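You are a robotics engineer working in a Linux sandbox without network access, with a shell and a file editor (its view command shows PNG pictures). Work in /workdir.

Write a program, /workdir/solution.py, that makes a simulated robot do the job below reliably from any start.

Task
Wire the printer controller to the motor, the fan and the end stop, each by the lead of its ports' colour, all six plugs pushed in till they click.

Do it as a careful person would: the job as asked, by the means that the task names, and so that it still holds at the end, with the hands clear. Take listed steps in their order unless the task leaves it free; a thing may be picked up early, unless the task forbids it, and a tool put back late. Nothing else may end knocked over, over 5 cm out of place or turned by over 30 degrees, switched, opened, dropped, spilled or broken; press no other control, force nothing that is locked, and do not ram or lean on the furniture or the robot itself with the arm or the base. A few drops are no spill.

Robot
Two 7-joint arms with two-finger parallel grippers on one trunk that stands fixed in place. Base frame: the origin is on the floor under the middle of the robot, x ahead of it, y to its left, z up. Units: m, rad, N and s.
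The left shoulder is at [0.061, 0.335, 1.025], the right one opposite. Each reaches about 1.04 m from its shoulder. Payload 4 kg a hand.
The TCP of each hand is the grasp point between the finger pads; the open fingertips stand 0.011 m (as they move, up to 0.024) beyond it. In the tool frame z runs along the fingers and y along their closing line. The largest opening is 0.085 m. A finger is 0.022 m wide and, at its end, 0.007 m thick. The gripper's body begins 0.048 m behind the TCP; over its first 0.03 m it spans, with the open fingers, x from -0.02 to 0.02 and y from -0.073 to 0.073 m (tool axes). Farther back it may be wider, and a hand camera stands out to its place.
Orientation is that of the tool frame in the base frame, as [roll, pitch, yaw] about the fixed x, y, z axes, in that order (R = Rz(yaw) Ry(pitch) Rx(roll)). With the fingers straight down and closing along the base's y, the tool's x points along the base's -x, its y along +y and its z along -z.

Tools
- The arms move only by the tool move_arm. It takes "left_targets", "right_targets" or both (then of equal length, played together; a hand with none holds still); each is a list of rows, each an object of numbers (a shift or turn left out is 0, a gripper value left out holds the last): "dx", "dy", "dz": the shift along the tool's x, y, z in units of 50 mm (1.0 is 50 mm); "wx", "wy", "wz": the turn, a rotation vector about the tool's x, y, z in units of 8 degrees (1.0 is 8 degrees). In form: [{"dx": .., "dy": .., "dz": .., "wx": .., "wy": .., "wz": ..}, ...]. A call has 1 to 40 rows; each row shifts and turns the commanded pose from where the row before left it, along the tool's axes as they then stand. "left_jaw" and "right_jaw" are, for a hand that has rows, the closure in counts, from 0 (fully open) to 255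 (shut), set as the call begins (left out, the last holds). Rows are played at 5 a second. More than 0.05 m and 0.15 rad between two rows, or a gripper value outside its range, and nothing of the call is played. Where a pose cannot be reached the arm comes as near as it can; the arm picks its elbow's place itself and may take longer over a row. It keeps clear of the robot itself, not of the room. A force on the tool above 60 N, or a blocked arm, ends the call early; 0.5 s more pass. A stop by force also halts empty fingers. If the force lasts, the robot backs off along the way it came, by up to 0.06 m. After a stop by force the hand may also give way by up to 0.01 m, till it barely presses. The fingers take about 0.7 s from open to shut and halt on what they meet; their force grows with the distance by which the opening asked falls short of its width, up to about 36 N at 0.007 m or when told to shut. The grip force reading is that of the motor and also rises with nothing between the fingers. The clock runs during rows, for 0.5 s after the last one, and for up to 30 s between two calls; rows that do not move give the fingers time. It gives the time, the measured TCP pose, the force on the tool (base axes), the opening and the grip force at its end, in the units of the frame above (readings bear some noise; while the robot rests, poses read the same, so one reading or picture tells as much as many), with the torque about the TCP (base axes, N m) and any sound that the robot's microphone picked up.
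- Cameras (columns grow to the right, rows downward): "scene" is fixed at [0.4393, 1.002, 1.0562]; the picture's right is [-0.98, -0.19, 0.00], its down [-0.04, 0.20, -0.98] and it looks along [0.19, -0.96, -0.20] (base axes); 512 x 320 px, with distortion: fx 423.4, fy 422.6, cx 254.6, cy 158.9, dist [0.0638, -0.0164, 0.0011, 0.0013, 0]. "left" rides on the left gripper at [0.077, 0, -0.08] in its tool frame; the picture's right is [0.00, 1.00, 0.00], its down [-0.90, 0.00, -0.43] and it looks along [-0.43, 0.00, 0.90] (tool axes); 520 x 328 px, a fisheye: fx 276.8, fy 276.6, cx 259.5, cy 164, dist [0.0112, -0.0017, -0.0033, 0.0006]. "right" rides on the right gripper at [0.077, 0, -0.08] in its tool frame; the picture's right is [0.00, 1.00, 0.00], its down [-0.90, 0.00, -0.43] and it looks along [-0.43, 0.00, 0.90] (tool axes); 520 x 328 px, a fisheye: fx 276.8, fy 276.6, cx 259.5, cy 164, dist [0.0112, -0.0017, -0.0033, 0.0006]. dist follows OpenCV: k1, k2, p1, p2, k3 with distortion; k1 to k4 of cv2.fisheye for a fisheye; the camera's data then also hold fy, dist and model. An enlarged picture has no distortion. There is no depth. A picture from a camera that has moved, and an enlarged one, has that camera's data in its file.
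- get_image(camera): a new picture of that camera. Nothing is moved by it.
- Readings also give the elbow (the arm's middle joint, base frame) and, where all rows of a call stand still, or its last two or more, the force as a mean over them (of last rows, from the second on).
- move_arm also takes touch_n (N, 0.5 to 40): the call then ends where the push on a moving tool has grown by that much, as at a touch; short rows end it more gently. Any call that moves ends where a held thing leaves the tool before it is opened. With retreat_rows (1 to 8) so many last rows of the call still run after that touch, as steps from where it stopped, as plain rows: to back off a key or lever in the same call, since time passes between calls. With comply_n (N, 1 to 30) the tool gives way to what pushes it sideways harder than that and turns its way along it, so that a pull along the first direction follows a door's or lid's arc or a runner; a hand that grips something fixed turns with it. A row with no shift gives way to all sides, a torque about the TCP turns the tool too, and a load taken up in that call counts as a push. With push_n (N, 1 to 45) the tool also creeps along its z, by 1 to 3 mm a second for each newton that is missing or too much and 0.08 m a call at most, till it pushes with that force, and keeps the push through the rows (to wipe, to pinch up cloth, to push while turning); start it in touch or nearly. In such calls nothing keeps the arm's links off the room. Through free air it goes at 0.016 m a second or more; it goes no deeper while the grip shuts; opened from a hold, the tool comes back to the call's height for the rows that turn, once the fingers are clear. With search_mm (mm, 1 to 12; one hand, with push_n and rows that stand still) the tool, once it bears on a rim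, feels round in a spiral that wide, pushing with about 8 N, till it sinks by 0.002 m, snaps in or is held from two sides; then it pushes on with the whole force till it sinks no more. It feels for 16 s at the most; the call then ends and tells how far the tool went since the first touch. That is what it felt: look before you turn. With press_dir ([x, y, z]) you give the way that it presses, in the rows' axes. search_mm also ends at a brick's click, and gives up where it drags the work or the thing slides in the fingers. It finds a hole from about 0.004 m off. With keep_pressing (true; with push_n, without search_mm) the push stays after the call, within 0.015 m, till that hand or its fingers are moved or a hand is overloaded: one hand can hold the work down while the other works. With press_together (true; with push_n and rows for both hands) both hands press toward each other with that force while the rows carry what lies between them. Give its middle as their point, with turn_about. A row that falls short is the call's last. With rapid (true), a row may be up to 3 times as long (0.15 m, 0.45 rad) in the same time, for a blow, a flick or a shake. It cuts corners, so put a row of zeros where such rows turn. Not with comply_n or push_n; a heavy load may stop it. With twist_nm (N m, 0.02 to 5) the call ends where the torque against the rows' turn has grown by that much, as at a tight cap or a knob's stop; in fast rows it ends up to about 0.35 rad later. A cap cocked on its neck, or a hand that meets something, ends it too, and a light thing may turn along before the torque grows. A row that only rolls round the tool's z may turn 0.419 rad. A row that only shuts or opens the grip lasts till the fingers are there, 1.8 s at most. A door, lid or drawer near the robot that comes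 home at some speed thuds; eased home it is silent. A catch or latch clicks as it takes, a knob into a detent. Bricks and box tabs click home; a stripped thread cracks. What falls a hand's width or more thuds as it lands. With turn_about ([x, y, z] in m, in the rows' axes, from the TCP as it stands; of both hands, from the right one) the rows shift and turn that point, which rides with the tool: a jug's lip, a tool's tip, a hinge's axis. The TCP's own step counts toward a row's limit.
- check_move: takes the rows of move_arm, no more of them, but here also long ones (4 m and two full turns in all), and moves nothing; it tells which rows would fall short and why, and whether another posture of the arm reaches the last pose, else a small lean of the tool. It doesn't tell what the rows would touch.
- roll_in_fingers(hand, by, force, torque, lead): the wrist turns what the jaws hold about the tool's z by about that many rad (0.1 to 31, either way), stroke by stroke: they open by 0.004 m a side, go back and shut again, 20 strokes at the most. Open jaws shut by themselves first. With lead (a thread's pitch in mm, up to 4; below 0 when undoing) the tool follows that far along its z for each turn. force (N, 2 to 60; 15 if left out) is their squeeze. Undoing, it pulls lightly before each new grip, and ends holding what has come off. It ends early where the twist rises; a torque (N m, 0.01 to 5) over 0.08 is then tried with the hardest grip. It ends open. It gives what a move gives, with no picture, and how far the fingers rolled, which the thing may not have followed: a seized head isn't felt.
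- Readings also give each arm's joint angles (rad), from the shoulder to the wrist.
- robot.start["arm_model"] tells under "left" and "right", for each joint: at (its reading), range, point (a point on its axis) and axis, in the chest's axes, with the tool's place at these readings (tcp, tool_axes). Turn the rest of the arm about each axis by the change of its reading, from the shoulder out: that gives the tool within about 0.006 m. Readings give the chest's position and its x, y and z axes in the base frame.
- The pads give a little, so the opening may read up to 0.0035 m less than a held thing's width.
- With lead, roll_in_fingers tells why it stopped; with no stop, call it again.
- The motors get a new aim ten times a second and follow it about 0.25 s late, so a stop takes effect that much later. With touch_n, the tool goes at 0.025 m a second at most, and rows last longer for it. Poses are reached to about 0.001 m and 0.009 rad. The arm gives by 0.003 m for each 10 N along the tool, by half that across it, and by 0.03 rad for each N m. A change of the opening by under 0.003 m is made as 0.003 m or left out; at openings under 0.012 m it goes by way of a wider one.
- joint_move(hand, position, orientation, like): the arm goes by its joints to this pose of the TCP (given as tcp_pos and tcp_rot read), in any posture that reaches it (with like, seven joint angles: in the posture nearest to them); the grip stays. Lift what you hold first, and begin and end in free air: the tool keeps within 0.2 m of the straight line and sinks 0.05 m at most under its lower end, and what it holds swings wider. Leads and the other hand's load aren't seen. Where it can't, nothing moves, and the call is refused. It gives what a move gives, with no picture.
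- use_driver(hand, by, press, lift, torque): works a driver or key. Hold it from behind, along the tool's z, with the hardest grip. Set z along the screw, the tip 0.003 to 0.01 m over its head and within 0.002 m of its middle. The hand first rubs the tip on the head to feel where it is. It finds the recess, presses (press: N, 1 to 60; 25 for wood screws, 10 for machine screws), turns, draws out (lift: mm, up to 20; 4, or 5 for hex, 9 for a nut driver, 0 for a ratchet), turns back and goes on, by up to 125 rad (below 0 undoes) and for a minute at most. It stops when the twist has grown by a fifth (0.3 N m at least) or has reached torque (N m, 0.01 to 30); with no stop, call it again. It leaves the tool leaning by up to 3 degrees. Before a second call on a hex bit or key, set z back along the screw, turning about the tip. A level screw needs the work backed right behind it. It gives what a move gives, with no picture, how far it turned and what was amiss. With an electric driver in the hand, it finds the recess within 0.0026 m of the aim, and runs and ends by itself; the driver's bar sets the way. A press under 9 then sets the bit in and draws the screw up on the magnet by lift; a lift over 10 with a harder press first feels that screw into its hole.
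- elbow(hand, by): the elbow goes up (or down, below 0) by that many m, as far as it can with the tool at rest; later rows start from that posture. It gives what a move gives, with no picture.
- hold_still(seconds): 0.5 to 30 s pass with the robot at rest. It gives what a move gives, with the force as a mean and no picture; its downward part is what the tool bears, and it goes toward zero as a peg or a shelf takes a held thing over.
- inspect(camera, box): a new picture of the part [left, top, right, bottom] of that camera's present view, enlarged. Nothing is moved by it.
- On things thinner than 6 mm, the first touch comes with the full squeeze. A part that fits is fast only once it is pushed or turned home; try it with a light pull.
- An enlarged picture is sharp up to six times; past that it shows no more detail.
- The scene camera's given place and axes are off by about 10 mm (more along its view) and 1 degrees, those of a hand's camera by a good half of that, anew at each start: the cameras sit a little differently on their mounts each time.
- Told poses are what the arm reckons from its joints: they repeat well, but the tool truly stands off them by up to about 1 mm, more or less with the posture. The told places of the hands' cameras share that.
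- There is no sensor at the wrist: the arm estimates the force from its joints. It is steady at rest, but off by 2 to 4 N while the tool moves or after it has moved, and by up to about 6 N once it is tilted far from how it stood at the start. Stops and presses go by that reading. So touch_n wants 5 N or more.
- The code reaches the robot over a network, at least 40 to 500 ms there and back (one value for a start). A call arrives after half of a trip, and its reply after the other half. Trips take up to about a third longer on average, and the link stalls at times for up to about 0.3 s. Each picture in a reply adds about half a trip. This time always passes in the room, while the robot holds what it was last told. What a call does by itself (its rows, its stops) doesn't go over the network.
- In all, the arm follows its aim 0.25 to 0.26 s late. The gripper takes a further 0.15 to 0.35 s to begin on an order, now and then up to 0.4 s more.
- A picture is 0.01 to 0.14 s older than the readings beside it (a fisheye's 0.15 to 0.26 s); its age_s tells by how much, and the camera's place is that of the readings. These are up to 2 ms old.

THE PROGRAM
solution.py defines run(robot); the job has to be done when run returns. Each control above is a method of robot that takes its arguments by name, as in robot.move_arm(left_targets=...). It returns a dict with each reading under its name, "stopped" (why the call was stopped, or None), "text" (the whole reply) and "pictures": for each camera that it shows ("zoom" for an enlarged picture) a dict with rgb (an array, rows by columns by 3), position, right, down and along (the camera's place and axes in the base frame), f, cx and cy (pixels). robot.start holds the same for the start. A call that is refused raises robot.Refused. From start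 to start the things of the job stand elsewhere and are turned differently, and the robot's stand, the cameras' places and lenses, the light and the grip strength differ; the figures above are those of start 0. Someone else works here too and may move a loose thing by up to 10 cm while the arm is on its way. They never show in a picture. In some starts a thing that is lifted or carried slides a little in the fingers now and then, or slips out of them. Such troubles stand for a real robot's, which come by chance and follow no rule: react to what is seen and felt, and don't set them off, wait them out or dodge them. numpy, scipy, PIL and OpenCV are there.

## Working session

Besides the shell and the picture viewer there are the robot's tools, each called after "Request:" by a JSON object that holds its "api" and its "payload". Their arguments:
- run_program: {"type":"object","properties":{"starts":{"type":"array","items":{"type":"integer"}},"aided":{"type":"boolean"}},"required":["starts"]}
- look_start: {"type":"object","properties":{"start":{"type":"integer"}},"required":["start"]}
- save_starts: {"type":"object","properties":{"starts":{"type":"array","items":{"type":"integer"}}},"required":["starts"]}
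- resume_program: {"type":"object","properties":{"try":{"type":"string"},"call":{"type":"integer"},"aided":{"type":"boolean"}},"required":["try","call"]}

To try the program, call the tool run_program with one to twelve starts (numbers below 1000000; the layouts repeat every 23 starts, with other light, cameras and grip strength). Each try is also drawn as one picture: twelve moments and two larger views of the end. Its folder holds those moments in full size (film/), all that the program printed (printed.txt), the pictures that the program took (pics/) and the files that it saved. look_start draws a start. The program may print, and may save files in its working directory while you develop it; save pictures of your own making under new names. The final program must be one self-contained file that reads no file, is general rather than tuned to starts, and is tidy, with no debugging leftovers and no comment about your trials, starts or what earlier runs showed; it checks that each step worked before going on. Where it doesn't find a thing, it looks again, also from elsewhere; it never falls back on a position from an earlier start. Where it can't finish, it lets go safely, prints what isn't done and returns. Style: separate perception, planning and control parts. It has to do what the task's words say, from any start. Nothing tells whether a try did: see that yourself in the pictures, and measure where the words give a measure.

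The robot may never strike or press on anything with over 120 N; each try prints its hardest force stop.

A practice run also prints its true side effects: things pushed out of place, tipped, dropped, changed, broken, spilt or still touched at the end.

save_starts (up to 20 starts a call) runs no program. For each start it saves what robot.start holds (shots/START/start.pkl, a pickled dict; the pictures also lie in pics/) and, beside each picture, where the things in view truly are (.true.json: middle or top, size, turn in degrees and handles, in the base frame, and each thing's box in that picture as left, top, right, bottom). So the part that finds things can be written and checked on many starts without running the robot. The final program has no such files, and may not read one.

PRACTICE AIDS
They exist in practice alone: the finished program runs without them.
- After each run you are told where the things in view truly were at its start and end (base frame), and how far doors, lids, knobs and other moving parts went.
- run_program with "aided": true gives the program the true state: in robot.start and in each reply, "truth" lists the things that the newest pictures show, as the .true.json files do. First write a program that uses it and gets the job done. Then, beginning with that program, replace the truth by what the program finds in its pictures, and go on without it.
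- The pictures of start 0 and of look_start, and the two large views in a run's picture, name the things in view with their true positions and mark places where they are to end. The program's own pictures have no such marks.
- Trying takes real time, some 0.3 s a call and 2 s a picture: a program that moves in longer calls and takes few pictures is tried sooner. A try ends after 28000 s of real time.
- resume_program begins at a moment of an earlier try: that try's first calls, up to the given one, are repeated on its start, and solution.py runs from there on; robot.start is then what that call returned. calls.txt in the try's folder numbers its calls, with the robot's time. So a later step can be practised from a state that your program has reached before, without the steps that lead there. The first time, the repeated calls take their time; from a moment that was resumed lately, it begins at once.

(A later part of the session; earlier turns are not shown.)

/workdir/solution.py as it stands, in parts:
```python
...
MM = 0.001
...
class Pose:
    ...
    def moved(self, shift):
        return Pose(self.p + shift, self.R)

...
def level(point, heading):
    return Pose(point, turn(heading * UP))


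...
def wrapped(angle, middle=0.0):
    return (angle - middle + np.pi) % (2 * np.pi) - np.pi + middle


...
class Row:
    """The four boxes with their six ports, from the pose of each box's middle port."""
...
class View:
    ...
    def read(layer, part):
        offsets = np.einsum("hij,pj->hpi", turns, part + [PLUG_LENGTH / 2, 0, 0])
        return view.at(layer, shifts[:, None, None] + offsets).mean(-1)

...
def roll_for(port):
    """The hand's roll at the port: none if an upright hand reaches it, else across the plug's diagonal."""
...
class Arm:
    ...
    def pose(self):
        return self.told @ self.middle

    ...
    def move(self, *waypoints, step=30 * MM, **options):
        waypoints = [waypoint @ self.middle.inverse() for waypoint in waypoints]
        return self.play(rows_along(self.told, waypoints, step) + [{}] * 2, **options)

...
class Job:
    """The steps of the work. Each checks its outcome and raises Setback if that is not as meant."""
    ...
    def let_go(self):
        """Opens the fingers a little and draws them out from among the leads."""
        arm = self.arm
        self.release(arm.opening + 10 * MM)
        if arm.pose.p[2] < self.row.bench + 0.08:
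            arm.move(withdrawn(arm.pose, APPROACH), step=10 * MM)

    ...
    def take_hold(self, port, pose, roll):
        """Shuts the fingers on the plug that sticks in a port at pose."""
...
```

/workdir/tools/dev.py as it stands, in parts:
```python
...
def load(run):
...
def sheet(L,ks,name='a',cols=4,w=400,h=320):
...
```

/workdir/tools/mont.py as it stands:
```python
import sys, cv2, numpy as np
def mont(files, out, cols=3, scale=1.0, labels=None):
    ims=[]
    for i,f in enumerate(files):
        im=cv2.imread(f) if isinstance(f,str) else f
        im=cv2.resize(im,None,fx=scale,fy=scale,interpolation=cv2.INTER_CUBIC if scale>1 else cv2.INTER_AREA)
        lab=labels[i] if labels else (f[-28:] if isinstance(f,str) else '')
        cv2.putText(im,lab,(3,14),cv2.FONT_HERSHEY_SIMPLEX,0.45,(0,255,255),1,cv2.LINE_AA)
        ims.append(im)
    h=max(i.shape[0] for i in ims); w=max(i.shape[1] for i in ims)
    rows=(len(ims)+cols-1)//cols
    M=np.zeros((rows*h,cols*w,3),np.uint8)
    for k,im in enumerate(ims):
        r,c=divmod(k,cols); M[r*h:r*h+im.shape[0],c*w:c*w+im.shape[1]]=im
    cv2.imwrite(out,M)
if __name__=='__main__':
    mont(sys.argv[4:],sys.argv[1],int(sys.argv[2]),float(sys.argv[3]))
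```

Request:
{"api": "run_program", "payload": {"starts": [69012,69013,69014,69015,69016,69017,69018,69019,69020,69021,69022]}}

```text
start 69012: the program ran to its end; ended at 610 s after 273 calls; force stops 0; side effects: none; picture: runs/040_start69012/film.png
truly, at the start (base frame, m): blue lead middle [0.603, 0.35, 0.744]; blue plug middle [0.644, 0.448, 0.746], turned -54.0 degrees; blue plug middle [0.717, 0.358, 0.745], turned -60.0 degrees; red lead middle [0.594, 0.344, 0.743]; red plug middle [0.686, 0.397, 0.745], turned -87.0 degrees; red plug middle [0.691, 0.298, 0.745], turned -86.0 degrees; yellow lead middle [0.624, 0.066, 0.743]; yellow plug middle [0.703, 0.142, 0.745], turned -76.0 degrees; yellow plug middle [0.73, 0.036, 0.745], turned -76.0 degrees; two way terminal block middle [0.558, -0.2, 0.75], turned -82.0 degrees; red stepper driver middle [0.638, -0.05, 0.751], turned -94.0 degrees; purple stepper driver middle [0.638, -0.105, 0.751], turned -78.0 degrees; four way terminal block middle [0.558, -0.26, 0.75], turned -96.0 degrees
truly, at the end (base frame, m): blue lead middle [0.657, 0.346, 0.758]; blue plug middle [0.736, 0.439, 0.774], turned -88.0 degrees; blue plug middle [0.736, 0.329, 0.773], turned -86.0 degrees; red lead middle [0.65, 0.221, 0.757]; red plug middle [0.737, 0.28, 0.774], turned -90.0 degrees; red plug middle [0.737, 0.14, 0.774], turned -90.0 degrees; yellow lead middle [0.647, 0.148, 0.757]; yellow plug middle [0.736, 0.23, 0.774], turned -90.0 degrees; yellow plug middle [0.736, 0.065, 0.774], turned -90.0 degrees; red stepper driver middle [0.638, -0.05, 0.751], turned -94.0 degrees; finned heat sink middle [0.558, -0.335, 0.748], turned -85.0 degrees; four way terminal block middle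 [0.558, -0.26, 0.75], turned -96.0 degrees; purple stepper driver middle [0.698, -0.05, 0.751], turned -99.0 degrees
Setback: the red plug slid too far in the fingers.
Setback: the red plug did not stay between the fingers.
Done: all six plugs clicked and are seen to be home.

start 69013: the program ran to its end; ended at 756 s after 337 calls; force stops 0; side effects: none; picture: runs/040_start69013/film.png
truly, at the start (base frame, m): blue lead middle [0.419, 0.178, 0.743]; blue plug middle [0.407, 0.284, 0.745], turned -22.0 degrees; blue plug middle [0.5, 0.247, 0.745], turned -22.0 degrees; red lead middle [0.666, 0.105, 0.743]; red plug middle [0.585, 0.175, 0.745], turned 21.0 degrees; red plug middle [0.679, 0.211, 0.745], turned 21.0 degrees; yellow lead middle [0.836, 0.117, 0.743]; yellow plug middle [0.769, 0.205, 0.745], turned 7.0 degrees; yellow plug middle [0.879, 0.219, 0.745], turned 7.0 degrees
truly, at the end (base frame, m): blue lead middle [0.514, 0.146, 0.754]; blue plug middle [0.46, 0.236, 0.774], turned 0.0 degrees; blue plug middle [0.57, 0.236, 0.773], turned 0.0 degrees; red lead middle [0.69, 0.146, 0.757]; red plug middle [0.62, 0.236, 0.774], turned 0.0 degrees; red plug middle [0.76, 0.236, 0.774], turned 0.0 degrees; yellow lead middle [0.746, 0.167, 0.766]; yellow plug middle [0.67, 0.236, 0.774], turned -179.0 degrees; yellow plug middle [0.835, 0.236, 0.774], turned 179.0 degrees; red stepper driver middle [0.95, 0.138, 0.751], turned -4.0 degrees
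Setback: the yellow plug rolled in the fingers.
Done: all six plugs clicked and are seen to be home.

start 69014: the program ran to its end; ended at 527 s after 235 calls; force stops 0; side effects: none; picture: runs/040_start69014/film.png
truly, at the start (base frame, m): blue lead middle [0.604, 0.504, 0.743]; blue plug middle [0.706, 0.535, 0.745], turned -101.0 degrees; blue plug middle [0.687, 0.437, 0.745], turned -101.0 degrees; red lead middle [0.585, 0.247, 0.743]; red plug middle [0.66, 0.322, 0.745], turned -73.0 degrees; red plug middle [0.689, 0.226, 0.745], turned -73.0 degrees; yellow lead middle [0.618, 0.093, 0.743]; yellow plug middle [0.727, 0.111, 0.745], turned -111.0 degrees; yellow plug middle [0.688, 0.008, 0.745], turned -111.0 degrees; two way terminal block middle [0.558, -0.2, 0.75], turned -82.0 degrees; red stepper driver middle [0.638, -0.05, 0.751], turned -94.0 degrees; purple stepper driver middle [0.638, -0.105, 0.751], turned -78.0 degrees; four way terminal block middle [0.558, -0.26, 0.75], turned -96.0 degrees; purple stepper driver middle [0.698, -0.05, 0.751], turned -99.0 degrees; purple stepper driver middle [0.698, -0.105, 0.751], turned -84.0 degrees
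truly, at the end (base frame, m): blue lead middle [0.644, 0.385, 0.757]; blue plug middle [0.737, 0.44, 0.774], turned -90.0 degrees; blue plug middle [0.737, 0.33, 0.774], turned -90.0 degrees; red lead middle [0.646, 0.21, 0.757]; red plug middle [0.736, 0.28, 0.774], turned -90.0 degrees; red plug middle [0.736, 0.14, 0.774], turned -90.0 degrees; yellow lead middle [0.647, 0.147, 0.759]; yellow plug middle [0.736, 0.229, 0.774], turned -90.0 degrees; yellow plug middle [0.736, 0.065, 0.774], turned -90.0 degrees; red stepper driver middle [0.638, -0.05, 0.751], turned -94.0 degrees; finned heat sink middle [0.558, -0.335, 0.748], turned -85.0 degrees; purple stepper driver middle [0.698, -0.05, 0.751], turned -99.0 degrees; four way terminal block middle [0.558, -0.26, 0.75], turned -96.0 degrees
Setback: the red plug was not found on a close look.
Done: all six plugs clicked and are seen to be home.

start 69015: the program ran to its end; ended at 473 s after 224 calls; force stops 0; side effects: none; picture: runs/040_start69015/film.png
truly, at the start (base frame, m): blue lead middle [0.531, 0.349, 0.744]; blue plug middle [0.637, 0.368, 0.745], turned -107.0 degrees; blue plug middle [0.606, 0.273, 0.746], turned -108.0 degrees; red lead middle [0.568, 0.274, 0.743]; red plug middle [0.662, 0.325, 0.745], turned -89.0 degrees; red plug middle [0.663, 0.225, 0.745], turned -89.0 degrees; yellow lead middle [0.611, 0.108, 0.743]; yellow plug middle [0.713, 0.148, 0.745], turned -98.0 degrees; yellow plug middle [0.697, 0.04, 0.745], turned -98.0 degrees; finned heat sink middle [0.558, -0.335, 0.748], turned -85.0 degrees; four way terminal block middle [0.558, -0.26, 0.75], turned -96.0 degrees
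truly, at the end (base frame, m): blue lead middle [0.644, 0.385, 0.757]; blue plug middle [0.737, 0.44, 0.774], turned -90.0 degrees; blue plug middle [0.736, 0.33, 0.774], turned -90.0 degrees; red lead middle [0.646, 0.212, 0.757]; red plug middle [0.736, 0.28, 0.773], turned -90.0 degrees; red plug middle [0.737, 0.14, 0.774], turned -90.0 degrees; yellow lead middle [0.647, 0.146, 0.757]; yellow plug middle [0.737, 0.23, 0.774], turned -90.0 degrees; yellow plug middle [0.736, 0.065, 0.774], turned -90.0 degrees; finned heat sink middle [0.558, -0.335, 0.748], turned -85.0 degrees; red stepper driver middle [0.638, -0.05, 0.751], turned -94.0 degrees; four way terminal block middle [0.558, -0.26, 0.75], turned -96.0 degrees; purple stepper driver middle [0.698, -0.05, 0.751], turned -99.0 degrees
Done: all six plugs clicked and are seen to be home.

start 69016: the program ran to its end; ended at 617 s after 278 calls; force stops 0; side effects: none; picture: runs/040_start69016/film.png
truly, at the start (base frame, m): blue lead middle [0.42, 0.075, 0.743]; blue plug middle [0.435, 0.181, 0.745], turned -36.0 degrees; blue plug middle [0.516, 0.122, 0.745], turned -36.0 degrees; red lead middle [0.671, 0.053, 0.743]; red plug middle [0.611, 0.136, 0.745], turned 12.0 degrees; red plug middle [0.709, 0.158, 0.745], turned 12.0 degrees; yellow lead middle [0.832, 0.027, 0.743]; yellow plug middle [0.732, 0.073, 0.745], turned 35.0 degrees; yellow plug middle [0.822, 0.137, 0.745], turned 35.0 degrees
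truly, at the end (base frame, m): blue lead middle [0.514, 0.144, 0.757]; blue plug middle [0.46, 0.236, 0.773], turned 0.0 degrees; blue plug middle [0.57, 0.236, 0.774], turned 0.0 degrees; red lead middle [0.683, 0.146, 0.757]; red plug middle [0.62, 0.236, 0.774], turned 0.0 degrees; red plug middle [0.76, 0.236, 0.774], turned 0.0 degrees; yellow lead middle [0.755, 0.147, 0.758]; yellow plug middle [0.67, 0.236, 0.774], turned 0.0 degrees; yellow plug middle [0.835, 0.236, 0.774], turned -1.0 degrees; red stepper driver middle [0.95, 0.138, 0.751], turned -4.0 degrees
Setback: the yellow plug did not stay between the fingers.
Done: all six plugs clicked and are seen to be home.

start 69017: the program ran to its end; ended at 567 s after 268 calls; force stops 0; side effects: none; picture: runs/040_start69017/film.png
truly, at the start (base frame, m): blue lead middle [0.476, 0.15, 0.744]; blue plug middle [0.443, 0.252, 0.745], turned -11.0 degrees; blue plug middle [0.542, 0.234, 0.746], turned -10.0 degrees; red lead middle [0.553, 0.197, 0.743]; red plug middle [0.551, 0.304, 0.745], turned -27.0 degrees; red plug middle [0.641, 0.258, 0.745], turned -27.0 degrees; yellow lead middle [0.866, 0.253, 0.743]; yellow plug middle [0.781, 0.323, 0.745], turned 20.0 degrees; yellow plug middle [0.884, 0.361, 0.745], turned 21.0 degrees
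truly, at the end (base frame, m): blue lead middle [0.516, 0.244, 0.757]; blue plug middle [0.46, 0.336, 0.773], turned 0.0 degrees; blue plug middle [0.57, 0.336, 0.774], turned 0.0 degrees; red lead middle [0.688, 0.247, 0.756]; red plug middle [0.62, 0.336, 0.774], turned 0.0 degrees; red plug middle [0.76, 0.336, 0.773], turned 0.0 degrees; yellow lead middle [0.753, 0.247, 0.756]; yellow plug middle [0.67, 0.336, 0.773], turned 0.0 degrees; yellow plug middle [0.835, 0.336, 0.774], turned -1.0 degrees; red stepper driver middle [0.95, 0.238, 0.751], turned -4.0 degrees
Done: all six plugs clicked and are seen to be home.

start 69018: the program ran to its end; ended at 724 s after 289 calls; force stops 0; side effects: none; picture: runs/040_start69018/film.png
truly, at the start (base frame, m): blue lead middle [0.482, 0.041, 0.744]; blue plug middle [0.41, 0.119, 0.745], turned 18.0 degrees; blue plug middle [0.496, 0.143, 0.745], turned 19.0 degrees; red lead middle [0.588, 0.066, 0.743]; red plug middle [0.557, 0.168, 0.745], turned -11.0 degrees; red plug middle [0.654, 0.151, 0.745], turned -11.0 degrees; yellow lead middle [0.736, 0.116, 0.743]; yellow plug middle [0.748, 0.226, 0.745], turned -36.0 degrees; yellow plug middle [0.836, 0.16, 0.745], turned -36.0 degrees
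truly, at the end (base frame, m): blue lead middle [0.515, 0.144, 0.758]; blue plug middle [0.46, 0.236, 0.774], turned 0.0 degrees; blue plug middle [0.57, 0.236, 0.774], turned 0.0 degrees; red lead middle [0.689, 0.147, 0.757]; red plug middle [0.62, 0.236, 0.774], turned 0.0 degrees; red plug middle [0.76, 0.236, 0.774], turned 0.0 degrees; yellow lead middle [0.753, 0.147, 0.756]; yellow plug middle [0.67, 0.236, 0.774], turned 0.0 degrees; yellow plug middle [0.835, 0.236, 0.774], turned -1.0 degrees; red stepper driver middle [0.95, 0.138, 0.751], turned -4.0 degrees
Done: all six plugs clicked and are seen to be home.

start 69019: the program ran to its end; ended at 586 s after 252 calls; force stops 0; side effects: none; picture: runs/040_start69019/film.png
truly, at the start (base frame, m): blue lead middle [0.465, 0.209, 0.743]; blue plug middle [0.392, 0.288, 0.745], turned 15.0 degrees; blue plug middle [0.489, 0.313, 0.745], turned 15.0 degrees; red lead middle [0.697, 0.248, 0.743]; red plug middle [0.627, 0.329, 0.745], turned 13.0 degrees; red plug middle [0.724, 0.351, 0.745], turned 13.0 degrees; yellow lead middle [0.807, 0.158, 0.743]; yellow plug middle [0.721, 0.227, 0.746], turned 21.0 degrees; yellow plug middle [0.823, 0.267, 0.745], turned 21.0 degrees
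truly, at the end (base frame, m): blue lead middle [0.515, 0.244, 0.757]; blue plug middle [0.46, 0.336, 0.774], turned 0.0 degrees; blue plug middle [0.57, 0.336, 0.774], turned 0.0 degrees; red lead middle [0.689, 0.246, 0.757]; red plug middle [0.62, 0.336, 0.774], turned 0.0 degrees; red plug middle [0.76, 0.336, 0.774], turned 0.0 degrees; yellow lead middle [0.752, 0.246, 0.758]; yellow plug middle [0.67, 0.336, 0.774], turned 0.0 degrees; yellow plug middle [0.835, 0.336, 0.774], turned -1.0 degrees; red stepper driver middle [0.95, 0.238, 0.751], turned -4.0 degrees; purple stepper driver middle [0.95, 0.298, 0.751], turned -9.0 degrees
Done: all six plugs clicked and are seen to be home.

start 69020: the program ran to its end; ended at 528 s after 210 calls; force stops 0; side effects: none; picture: runs/040_start69020/film.png
truly, at the start (base frame, m): blue lead middle [0.615, 0.424, 0.743]; blue plug middle [0.71, 0.474, 0.745], turned -90.0 degrees; blue plug middle [0.709, 0.374, 0.745], turned -90.0 degrees; red lead middle [0.563, 0.364, 0.744]; red plug middle [0.66, 0.409, 0.745], turned -93.0 degrees; red plug middle [0.654, 0.309, 0.745], turned -93.0 degrees; yellow lead middle [0.578, 0.0, 0.743]; yellow plug middle [0.626, 0.099, 0.745], turned -56.0 degrees; yellow plug middle [0.687, 0.007, 0.745], turned -56.0 degrees; two way terminal block middle [0.558, -0.2, 0.75], turned -82.0 degrees; red stepper driver middle [0.638, -0.05, 0.751], turned -94.0 degrees; purple stepper driver middle [0.638, -0.105, 0.751], turned -78.0 degrees; four way terminal block middle [0.558, -0.26, 0.75], turned -96.0 degrees; purple stepper driver middle [0.698, -0.05, 0.751], turned -99.0 degrees; purple stepper driver middle [0.698, -0.105, 0.751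], turned -84.0 degrees
truly, at the end (base frame, m): blue lead middle [0.645, 0.384, 0.758]; blue plug middle [0.737, 0.44, 0.774], turned -90.0 degrees; blue plug middle [0.737, 0.33, 0.774], turned -90.0 degrees; red lead middle [0.646, 0.21, 0.757]; red plug middle [0.737, 0.28, 0.774], turned -90.0 degrees; red plug middle [0.737, 0.14, 0.774], turned -90.0 degrees; yellow lead middle [0.647, 0.147, 0.759]; yellow plug middle [0.737, 0.229, 0.774], turned -90.0 degrees; yellow plug middle [0.736, 0.065, 0.774], turned -90.0 degrees; red stepper driver middle [0.638, -0.05, 0.751], turned -94.0 degrees; finned heat sink middle [0.558, -0.335, 0.748], turned -85.0 degrees; four way terminal block middle [0.558, -0.26, 0.75], turned -96.0 degrees; purple stepper driver middle [0.698, -0.05, 0.751], turned -99.0 degrees
Done: all six plugs clicked and are seen to be home.

start 69021: the program ran to its end; ended at 716 s after 325 calls; force stops 0; side effects: none; picture: runs/040_start69021/film.png
truly, at the start (base frame, m): blue lead middle [0.442, 0.169, 0.743]; blue plug middle [0.408, 0.27, 0.745], turned -9.0 degrees; blue plug middle [0.506, 0.254, 0.745], turned -9.0 degrees; red lead middle [0.682, 0.12, 0.743]; red plug middle [0.592, 0.178, 0.745], turned 29.0 degrees; red plug middle [0.679, 0.227, 0.745], turned 29.0 degrees; yellow lead middle [0.822, 0.1, 0.743]; yellow plug middle [0.772, 0.198, 0.745], turned -3.0 degrees; yellow plug middle [0.882, 0.192, 0.745], turned -3.0 degrees
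truly, at the end (base frame, m): blue lead middle [0.514, 0.144, 0.757]; blue plug middle [0.46, 0.236, 0.774], turned 0.0 degrees; blue plug middle [0.57, 0.236, 0.774], turned 0.0 degrees; red lead middle [0.69, 0.146, 0.757]; red plug middle [0.62, 0.236, 0.774], turned 0.0 degrees; red plug middle [0.76, 0.236, 0.774], turned 0.0 degrees; yellow lead middle [0.756, 0.147, 0.76]; yellow plug middle [0.67, 0.236, 0.775], turned 0.0 degrees; yellow plug middle [0.835, 0.236, 0.774], turned 0.0 degrees; red stepper driver middle [0.95, 0.138, 0.751], turned -4.0 degrees
Setback: the yellow plug slid too far in the fingers.
Done: all six plugs clicked and are seen to be home.

start 69022: the program ran to its end; ended at 580 s after 270 calls; force stops 0; side effects: none; picture: runs/040_start69022/film.png
truly, at the start (base frame, m): blue lead middle [0.401, 0.189, 0.743]; blue plug middle [0.401, 0.296, 0.745], turned -28.0 degrees; blue plug middle [0.489, 0.248, 0.745], turned -28.0 degrees; red lead middle [0.597, 0.162, 0.743]; red plug middle [0.536, 0.25, 0.745], turned 7.0 degrees; red plug middle [0.636, 0.262, 0.745], turned 7.0 degrees; yellow lead middle [0.793, 0.103, 0.743]; yellow plug middle [0.747, 0.203, 0.745], turned -5.0 degrees; yellow plug middle [0.856, 0.193, 0.745], turned -5.0 degrees
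truly, at the end (base frame, m): blue lead middle [0.514, 0.194, 0.758]; blue plug middle [0.46, 0.286, 0.774], turned 0.0 degrees; blue plug middle [0.57, 0.286, 0.774], turned 0.0 degrees; red lead middle [0.69, 0.196, 0.758]; red plug middle [0.62, 0.286, 0.774], turned 0.0 degrees; red plug middle [0.76, 0.286, 0.774], turned 0.0 degrees; yellow lead middle [0.753, 0.197, 0.757]; yellow plug middle [0.67, 0.286, 0.774], turned 0.0 degrees; yellow plug middle [0.835, 0.286, 0.774], turned 0.0 degrees; red stepper driver middle [0.95, 0.188, 0.751], turned -4.0 degrees; purple stepper driver middle [0.95, 0.248, 0.751], turned -9.0 degrees
Done: all six plugs clicked and are seen to be home.
```

View /workdir/runs/040_start69013/film.png

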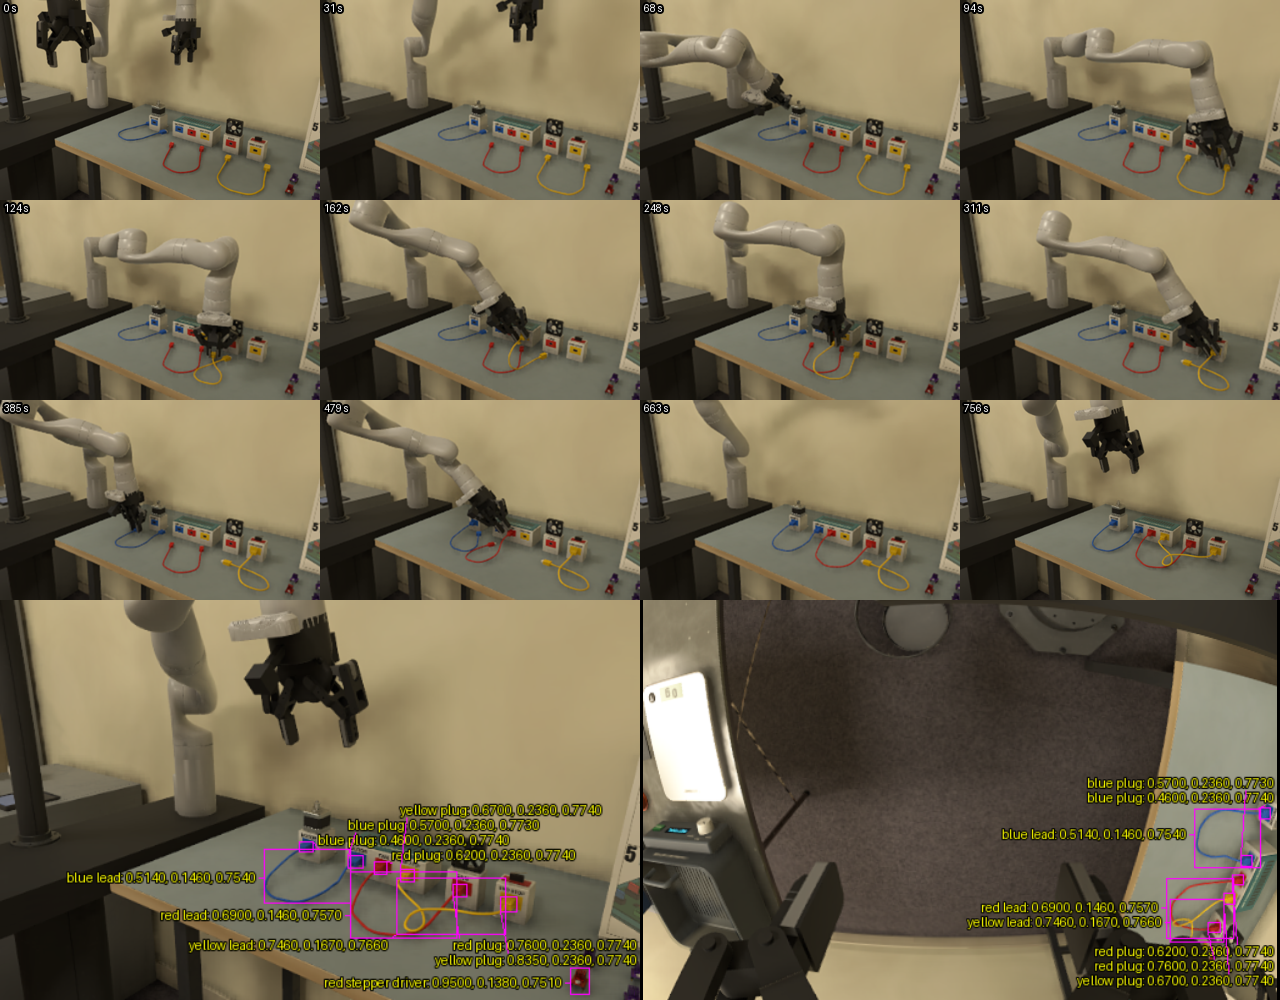

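View /workdir/runs/040_start69012/film.png

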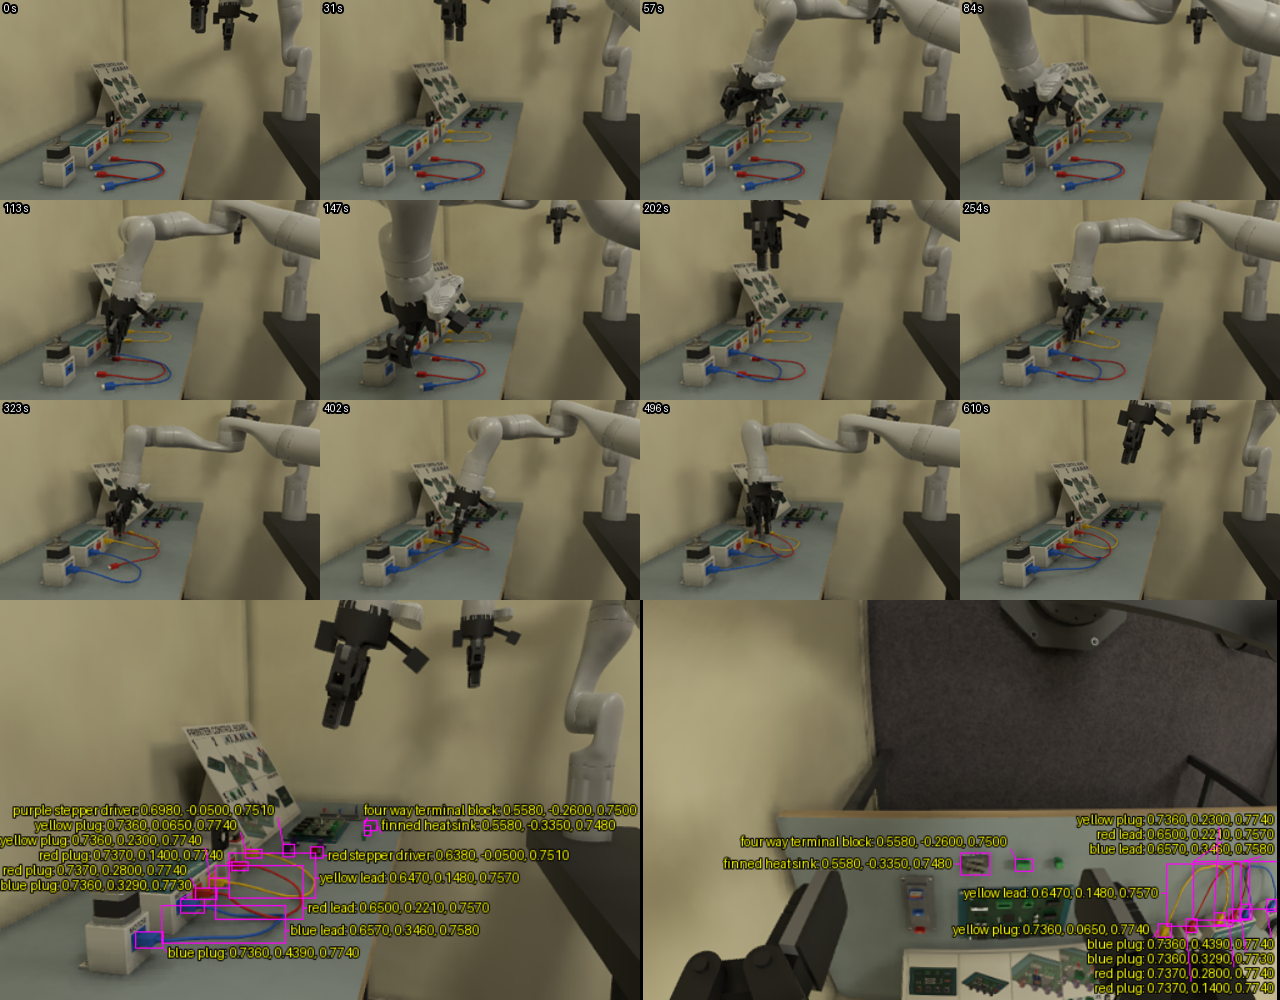

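```bash
cd /workdir && ls runs/040_start69013 runs/040_start69013/film; ls runs/040_start69013/pics | tail -20; head -5 runs/040_start69013/calls.txt; grep -n -i -E 'heard|snap|pop|thud' runs/040_start69013/calls.txt | head -40; cat tools/homes.py
```

```text
runs/040_start69013:
calls.txt
film
film.png
pics
printed.txt
solution.py

runs/040_start69013/film:
00_0s.png
01_31s.png
02_68s.png
03_94s.png
04_124s.png
05_162s.png
06_248s.png
07_311s.png
08_385s.png
09_479s.png
10_663s.png
11_756s.png
340_zoom.json
340_zoom.png
352_zoom.json
352_zoom.png
356_left.json
356_left.png
360_zoom.json
360_zoom.png
363_zoom.json
363_zoom.png
366_zoom.json
366_zoom.png
378_zoom.json
378_zoom.png
380_zoom.json
380_zoom.png
382_zoom.json
382_zoom.png
384_zoom.json
384_zoom.png
1 4.0 s move_arm
2 6.2 s move_arm
3 7.3 s elbow
4 8.6 s joint_move
5 10.6 s move_arm
exec(open('/workdir/tools/dev.py').read())
import re
for d in sorted(sum([glob.glob(f'/workdir/runs/{r}*') for r in sys.argv[1:]],[])):
    L=pickle.load(open(d+'/log.pkl','rb')); r=L[-1]['row']
    if not r: continue
    row=Row({k:Pose.from_vector(v) for k,v in r[0].items()}); out={}
    for m in re.finditer(r'locate_in_port\(V\d+ ([a-z ]+)/(\w+) \) -> Plug\(\w+ <(.*?)> s=(\S{4})',open(d+'/out.txt').read()):
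        n=[float(x) for x in re.findall(r'-?\d+\.?\d*',m.group(3))]
        port=[p for p in row.ports if p.box==m.group(1) and p.colour==m.group(2)][0]
        out[str(port)]=f"{port.pose.inverse()(np.array(n[:3])/1000)[0]*1000:5.1f}({n[4]:4.1f},{m.group(4)})"
    print(os.path.basename(d).ljust(13),*[out.get(str(p),'-') for p in row.ports])
```

```bash
cd /workdir && python3 - <<'E'
from PIL import Image
import glob
rows=[]
for d in ('040_start69013','040_start69012'):
    fs=sorted(glob.glob(f'runs/{d}/pics/*_zoom.png'))[-4:]
    print(fs,[Image.open(f).size for f in fs])
    rows.append([Image.open(f).convert('RGB') for f in fs])
W=Image.new('RGB',(1600,800))
for r,ims in enumerate(rows):
    for c,im in enumerate(ims):
        im=im.copy(); im.thumbnail((400,400)); W.paste(im,(c*400,r*400))
W.save('/tmp/ends.png')
E
grep -l -E 'turned -?17[0-9]' -r runs/*/printed.txt 2>/dev/null | head; grep -n -i 'either way\|upside' -r /workdir/*.md /workdir/notes* 2>/dev/null | head
```

```text
['runs/040_start69013/pics/378_zoom.png', 'runs/040_start69013/pics/380_zoom.png', 'runs/040_start69013/pics/382_zoom.png', 'runs/040_start69013/pics/384_zoom.png'] [(520, 520), (520, 520), (520, 520), (520, 520)]
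['runs/040_start69012/pics/310_zoom.png', 'runs/040_start69012/pics/312_zoom.png', 'runs/040_start69012/pics/314_zoom.png', 'runs/040_start69012/pics/316_zoom.png'] [(520, 520), (520, 520), (520, 520), (520, 520)]
```

View /tmp/ends.png

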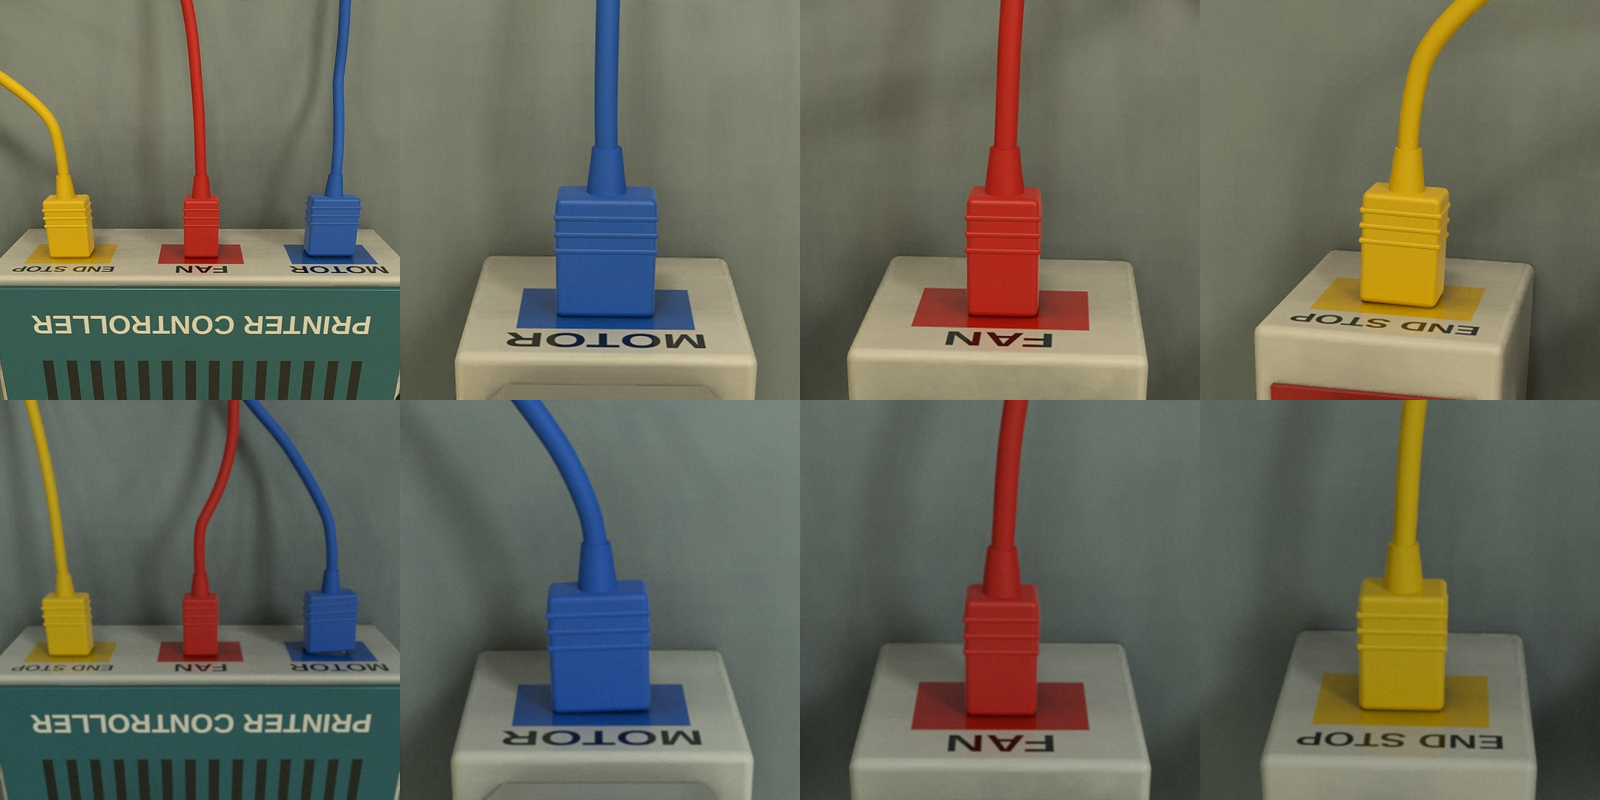

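```bash
cd /workdir && cp solution.py /tmp/final2.py && md5sum solution.py && tail -2 runs/040_start69012/calls.txt runs/040_start69013/calls.txt 2>/dev/null || (tail -n 2 runs/040_start69012/calls.txt; tail -n 2 runs/040_start69013/calls.txt)
python3 - <<'E'
exec(open('/workdir/tools/dev.py').read())
for d in ('038_start3016','038_start3026','038_start3013','038_start3014','038_start3022','038_start3023'):
    L=pickle.load(open(f'/workdir/runs/{d}/log.pkl','rb')); r=L[-1]['row']
    print(d,{k:np.round(v,4).tolist() for k,v in r[0].items()})
E
```

```text
9ded283c4b98b98c0eea5b00ff7889e6  solution.py
272 605.7 s inspect
273 609.4 s move_arm
336 752.0 s inspect
337 755.6 s move_arm
038_start3016 {'controller': [0.6209, 0.3478, 0.774, 0.0, 0.0, 1.5713], 'motor': [0.4609, 0.3473, 0.7746, 0.0, 0.0, 1.5712], 'fan': [0.7608, 0.347, 0.7748, 0.0, 0.0, 1.5721], 'end stop': [0.8358, 0.3474, 0.7744, 0.0, 0.0, 1.5705]}
038_start3026 {'controller': [0.6194, 0.2477, 0.7743, 0.0, 0.0, 1.5743], 'motor': [0.4594, 0.2474, 0.7748, 0.0, 0.0, 1.574], 'fan': [0.7595, 0.2472, 0.7747, 0.0, 0.0, 1.5735], 'end stop': [0.8342, 0.2476, 0.7739, 0.0, 0.0, 1.573]}
038_start3013 {'controller': [0.7482, 0.2797, 0.7756, 0.0, 0.0, -0.0152], 'motor': [0.7479, 0.4394, 0.7762, 0.0, 0.0, -0.0154], 'fan': [0.7482, 0.1399, 0.7757, 0.0, 0.0, -0.0159], 'end stop': [0.7484, 0.0651, 0.7758, 0.0, 0.0, -0.0153]}
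038_start3014 {'controller': [0.6206, 0.3476, 0.7753, 0.0, 0.0, 1.5692], 'motor': [0.4604, 0.3478, 0.7752, 0.0, 0.0, 1.5714], 'fan': [0.7598, 0.3481, 0.7751, 0.0, 0.0, 1.5702], 'end stop': [0.8352, 0.3483, 0.7751, 0.0, 0.0, 1.5692]}
038_start3022 {'controller': [0.62, 0.2483, 0.7743, 0.0, 0.0, 1.5661], 'motor': [0.4599, 0.2483, 0.7745, 0.0, 0.0, 1.5667], 'fan': [0.7601, 0.2483, 0.7743, 0.0, 0.0, 1.5664], 'end stop': [0.8352, 0.2486, 0.774, 0.0, 0.0, 1.5656]}
038_start3023 {'controller': [0.6196, 0.3483, 0.775, 0.0, 0.0, 1.5704], 'motor': [0.4595, 0.3485, 0.7748, 0.0, 0.0, 1.5709], 'fan': [0.7594, 0.3486, 0.775, 0.0, 0.0, 1.5705], 'end stop': [0.8344, 0.3483, 0.7751, 0.0, 0.0, 1.57]}
```

```bash
cd /workdir && cat /tmp/final2.py > solution.py && cat >> solution.py <<'E'


def run(robot):
    """Throwaway pull test."""
    start = dict(robot.start)
    start["pictures"] = robot.get_image(camera="left")["pictures"]
    class R:
        def __getattr__(self, n): return getattr(robot, n)
    r = R(); r.start = start
    job = Job(r); arm = job.arm
    A = abs(wrapped(arm.pose.heading + np.pi)) < 0.8
    if A:
        row = Row({n: level([0.748, y, 0.775], 0) for n, y in (("controller", .28), ("motor", .44), ("fan", .14), ("end stop", .065))})
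        tests = [row.ports[0], row.ports[3]]
    else:
        row = Row({n: level([x, 0.248, 0.7745], np.pi / 2) for n, x in (("controller", .62), ("motor", .46), ("fan", .76), ("end stop", .835))})
        tests = [row.ports[2], row.ports[5]]
    for p in row.ports: p.filled = True
    job.row = row
    for port in tests:
        job.port = port
        job.take_hold(port, port.pose, roll_for(port))
        arm.sounds.clear()
        axis = port.pose.R[:, 0]
        h = arm.pose; f0 = np.array(arm.reading["left_force"])
        for d in (0.5, 1, 1.5, 2, 3, 4, 5, 6, 8, 11):
            arm.move(h.moved(-d * MM * axis), step=1 * MM)
            print(port, "asked", d, "went %.1f" % (-(arm.pose.p - h.p) @ axis / MM), "pull %.1f N" % ((np.array(arm.reading["left_force"]) - f0) @ axis), arm.sounds)
            if arm.sounds: break
        job.let_go()
E
```

```text
(no output)
```

Request:
{"api": "resume_program", "payload": {"try": "040_start69012", "call": 273}}

```text
start 69012: the program ran to its end; ended at 659 s after 26 calls; force stops 0; side effects: none; picture: runs/041_start69012/film.png
truly, at the start (base frame, m): blue lead middle [0.603, 0.35, 0.744]; blue plug middle [0.644, 0.448, 0.746], turned -54.0 degrees; blue plug middle [0.717, 0.358, 0.745], turned -60.0 degrees; red lead middle [0.594, 0.344, 0.743]; red plug middle [0.686, 0.397, 0.745], turned -87.0 degrees; red plug middle [0.691, 0.298, 0.745], turned -86.0 degrees; yellow lead middle [0.624, 0.066, 0.743]; yellow plug middle [0.703, 0.142, 0.745], turned -76.0 degrees; yellow plug middle [0.73, 0.036, 0.745], turned -76.0 degrees; two way terminal block middle [0.558, -0.2, 0.75], turned -82.0 degrees; red stepper driver middle [0.638, -0.05, 0.751], turned -94.0 degrees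; purple stepper driver middle [0.638, -0.105, 0.751], turned -78.0 degrees; four way terminal block middle [0.558, -0.26, 0.75], turned -96.0 degrees
truly, at the end (base frame, m): blue lead middle [0.654, 0.348, 0.744]; blue plug middle [0.727, 0.439, 0.746], turned -79.0 degrees; blue plug middle [0.725, 0.368, 0.746], turned -63.0 degrees; red lead middle [0.65, 0.222, 0.756]; red plug middle [0.737, 0.28, 0.774], turned -90.0 degrees; red plug middle [0.737, 0.14, 0.774], turned -90.0 degrees; yellow lead middle [0.647, 0.147, 0.757]; yellow plug middle [0.736, 0.23, 0.774], turned -90.0 degrees; yellow plug middle [0.736, 0.065, 0.774], turned -90.0 degrees; finned heat sink middle [0.558, -0.335, 0.748], turned -85.0 degrees; four way terminal block middle [0.558, -0.26, 0.75], turned -96.0 degrees
the controller's blue port asked 0.5 went 0.0 pull 0.1 N []
the controller's blue port asked 1 went 0.1 pull 2.5 N []
the controller's blue port asked 1.5 went 0.2 pull 7.2 N []
the controller's blue port asked 2 went 0.1 pull 9.4 N []
the controller's blue port asked 3 went 7.8 pull -1.4 N ['pop']
the motor's blue port asked 0.5 went 0.0 pull 0.0 N []
the motor's blue port asked 1 went 0.0 pull 2.8 N []
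the motor's blue port asked 1.5 went 0.2 pull 7.2 N []
the motor's blue port asked 2 went 0.1 pull 9.6 N []
the motor's blue port asked 3 went 0.3 pull 16.2 N []
the motor's blue port asked 4 went 11.0 pull 0.6 N ['pop']
```

Request:
{"api": "resume_program", "payload": {"try": "040_start69013", "call": 337}}

```text
start 69013: the program ran to its end; ended at 807 s after 28 calls; force stops 0; side effects: none; picture: runs/042_start69013/film.png
truly, at the start (base frame, m): blue lead middle [0.419, 0.178, 0.743]; blue plug middle [0.407, 0.284, 0.745], turned -22.0 degrees; blue plug middle [0.5, 0.247, 0.745], turned -22.0 degrees; red lead middle [0.666, 0.105, 0.743]; red plug middle [0.585, 0.175, 0.745], turned 21.0 degrees; red plug middle [0.679, 0.211, 0.745], turned 21.0 degrees; yellow lead middle [0.836, 0.117, 0.743]; yellow plug middle [0.769, 0.205, 0.745], turned 7.0 degrees; yellow plug middle [0.879, 0.219, 0.745], turned 7.0 degrees
truly, at the end (base frame, m): blue lead middle [0.514, 0.146, 0.754]; blue plug middle [0.46, 0.236, 0.774], turned 0.0 degrees; blue plug middle [0.57, 0.236, 0.773], turned 0.0 degrees; red lead middle [0.692, 0.147, 0.756]; red plug middle [0.62, 0.236, 0.774], turned 0.0 degrees; red plug middle [0.76, 0.236, 0.774], turned 0.0 degrees; yellow lead middle [0.779, 0.126, 0.749]; yellow plug middle [0.713, 0.187, 0.748], turned -158.0 degrees; yellow plug middle [0.84, 0.215, 0.745], turned 149.0 degrees; purple stepper driver middle [0.95, 0.198, 0.751], turned -9.0 degrees; red stepper driver middle [0.95, 0.138, 0.751], turned -4.0 degrees; purple stepper driver middle [1.005, 0.198, 0.751], turned 6.0 degrees; purple stepper driver middle [1.005, 0.138, 0.751], turned 12.0 degrees; two way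 terminal block middle [1.1, 0.058, 0.75], turned 8.0 degrees; leaflet middle [1.16, 0.371, 0.873], turned 0.0 degrees; four way terminal block middle [1.16, 0.058, 0.75], turned -6.0 degrees
the controller's yellow port asked 0.5 went 0.0 pull 0.3 N []
the controller's yellow port asked 1 went -0.0 pull 3.0 N []
the controller's yellow port asked 1.5 went 0.1 pull 4.5 N []
the controller's yellow port asked 2 went 0.1 pull 7.3 N []
the controller's yellow port asked 3 went 1.3 pull 8.3 N []
the controller's yellow port asked 4 went 10.2 pull 0.5 N ['pop']
the end stop's yellow port asked 0.5 went 0.1 pull 2.0 N []
the end stop's yellow port asked 1 went 0.1 pull 3.3 N []
the end stop's yellow port asked 1.5 went 0.0 pull 4.7 N []
the end stop's yellow port asked 2 went 0.2 pull 5.2 N []
the end stop's yellow port asked 3 went 0.2 pull 8.4 N []
the end stop's yellow port asked 4 went 0.3 pull 11.8 N []
the end stop's yellow port asked 5 went 14.7 pull -0.5 N ['pop']
```

```bash
cd /workdir && cp /tmp/final2.py solution.py && md5sum solution.py
```

```text
9ded283c4b98b98c0eea5b00ff7889e6  solution.py
```

View /workdir/runs/039_start69005/film.png

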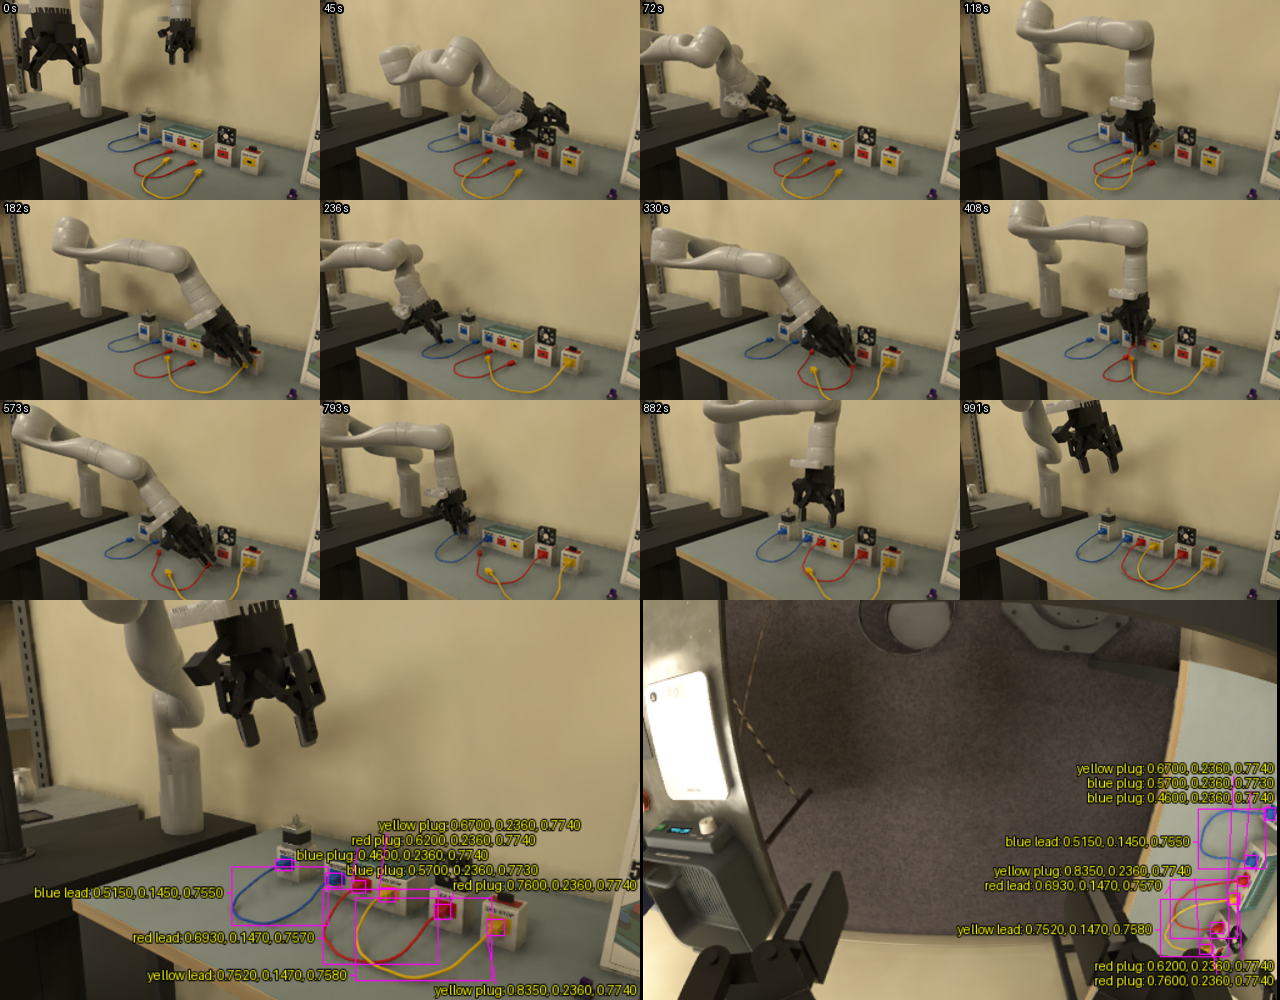

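```bash
cd /workdir && grep -H -v '^Done' runs/039_*/printed.txt runs/040_*/printed.txt; python3 - <<'E'
from PIL import Image, ImageDraw
import glob,os
fs=sorted(glob.glob('runs/039_start69005/pics/*.png'))
print(len(fs))
fs=fs[20:]
n=len(fs); c=12; s=150
W=Image.new('RGB',(c*s,((n+c-1)//c)*s))
for i,f in enumerate(fs):
    im=Image.open(f).convert('RGB'); im.thumbnail((s,s)); ImageDraw.Draw(im).text((2,2),os.path.basename(f)[:3],fill=(255,255,255)); W.paste(im,((i%c)*s,(i//c)*s))
W.save('/tmp/sheet.png'); print(W.size)
E
```

```text
runs/039_start69005/printed.txt:Setback: the red plug slipped in the fingers.
runs/039_start69005/printed.txt:Setback: the red plug slipped in the fingers.
runs/039_start69005/printed.txt:Setback: the fingers came down on something.
runs/039_start69008/printed.txt:Setback: the blue plug slid too far in the fingers.
runs/040_start69012/printed.txt:Setback: the red plug slid too far in the fingers.
runs/040_start69012/printed.txt:Setback: the red plug did not stay between the fingers.
runs/040_start69013/printed.txt:Setback: the yellow plug rolled in the fingers.
runs/040_start69014/printed.txt:Setback: the red plug was not found on a close look.
runs/040_start69016/printed.txt:Setback: the yellow plug did not stay between the fingers.
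runs/040_start69021/printed.txt:Setback: the yellow plug slid too far in the fingers.
100
(1800, 1050)
```

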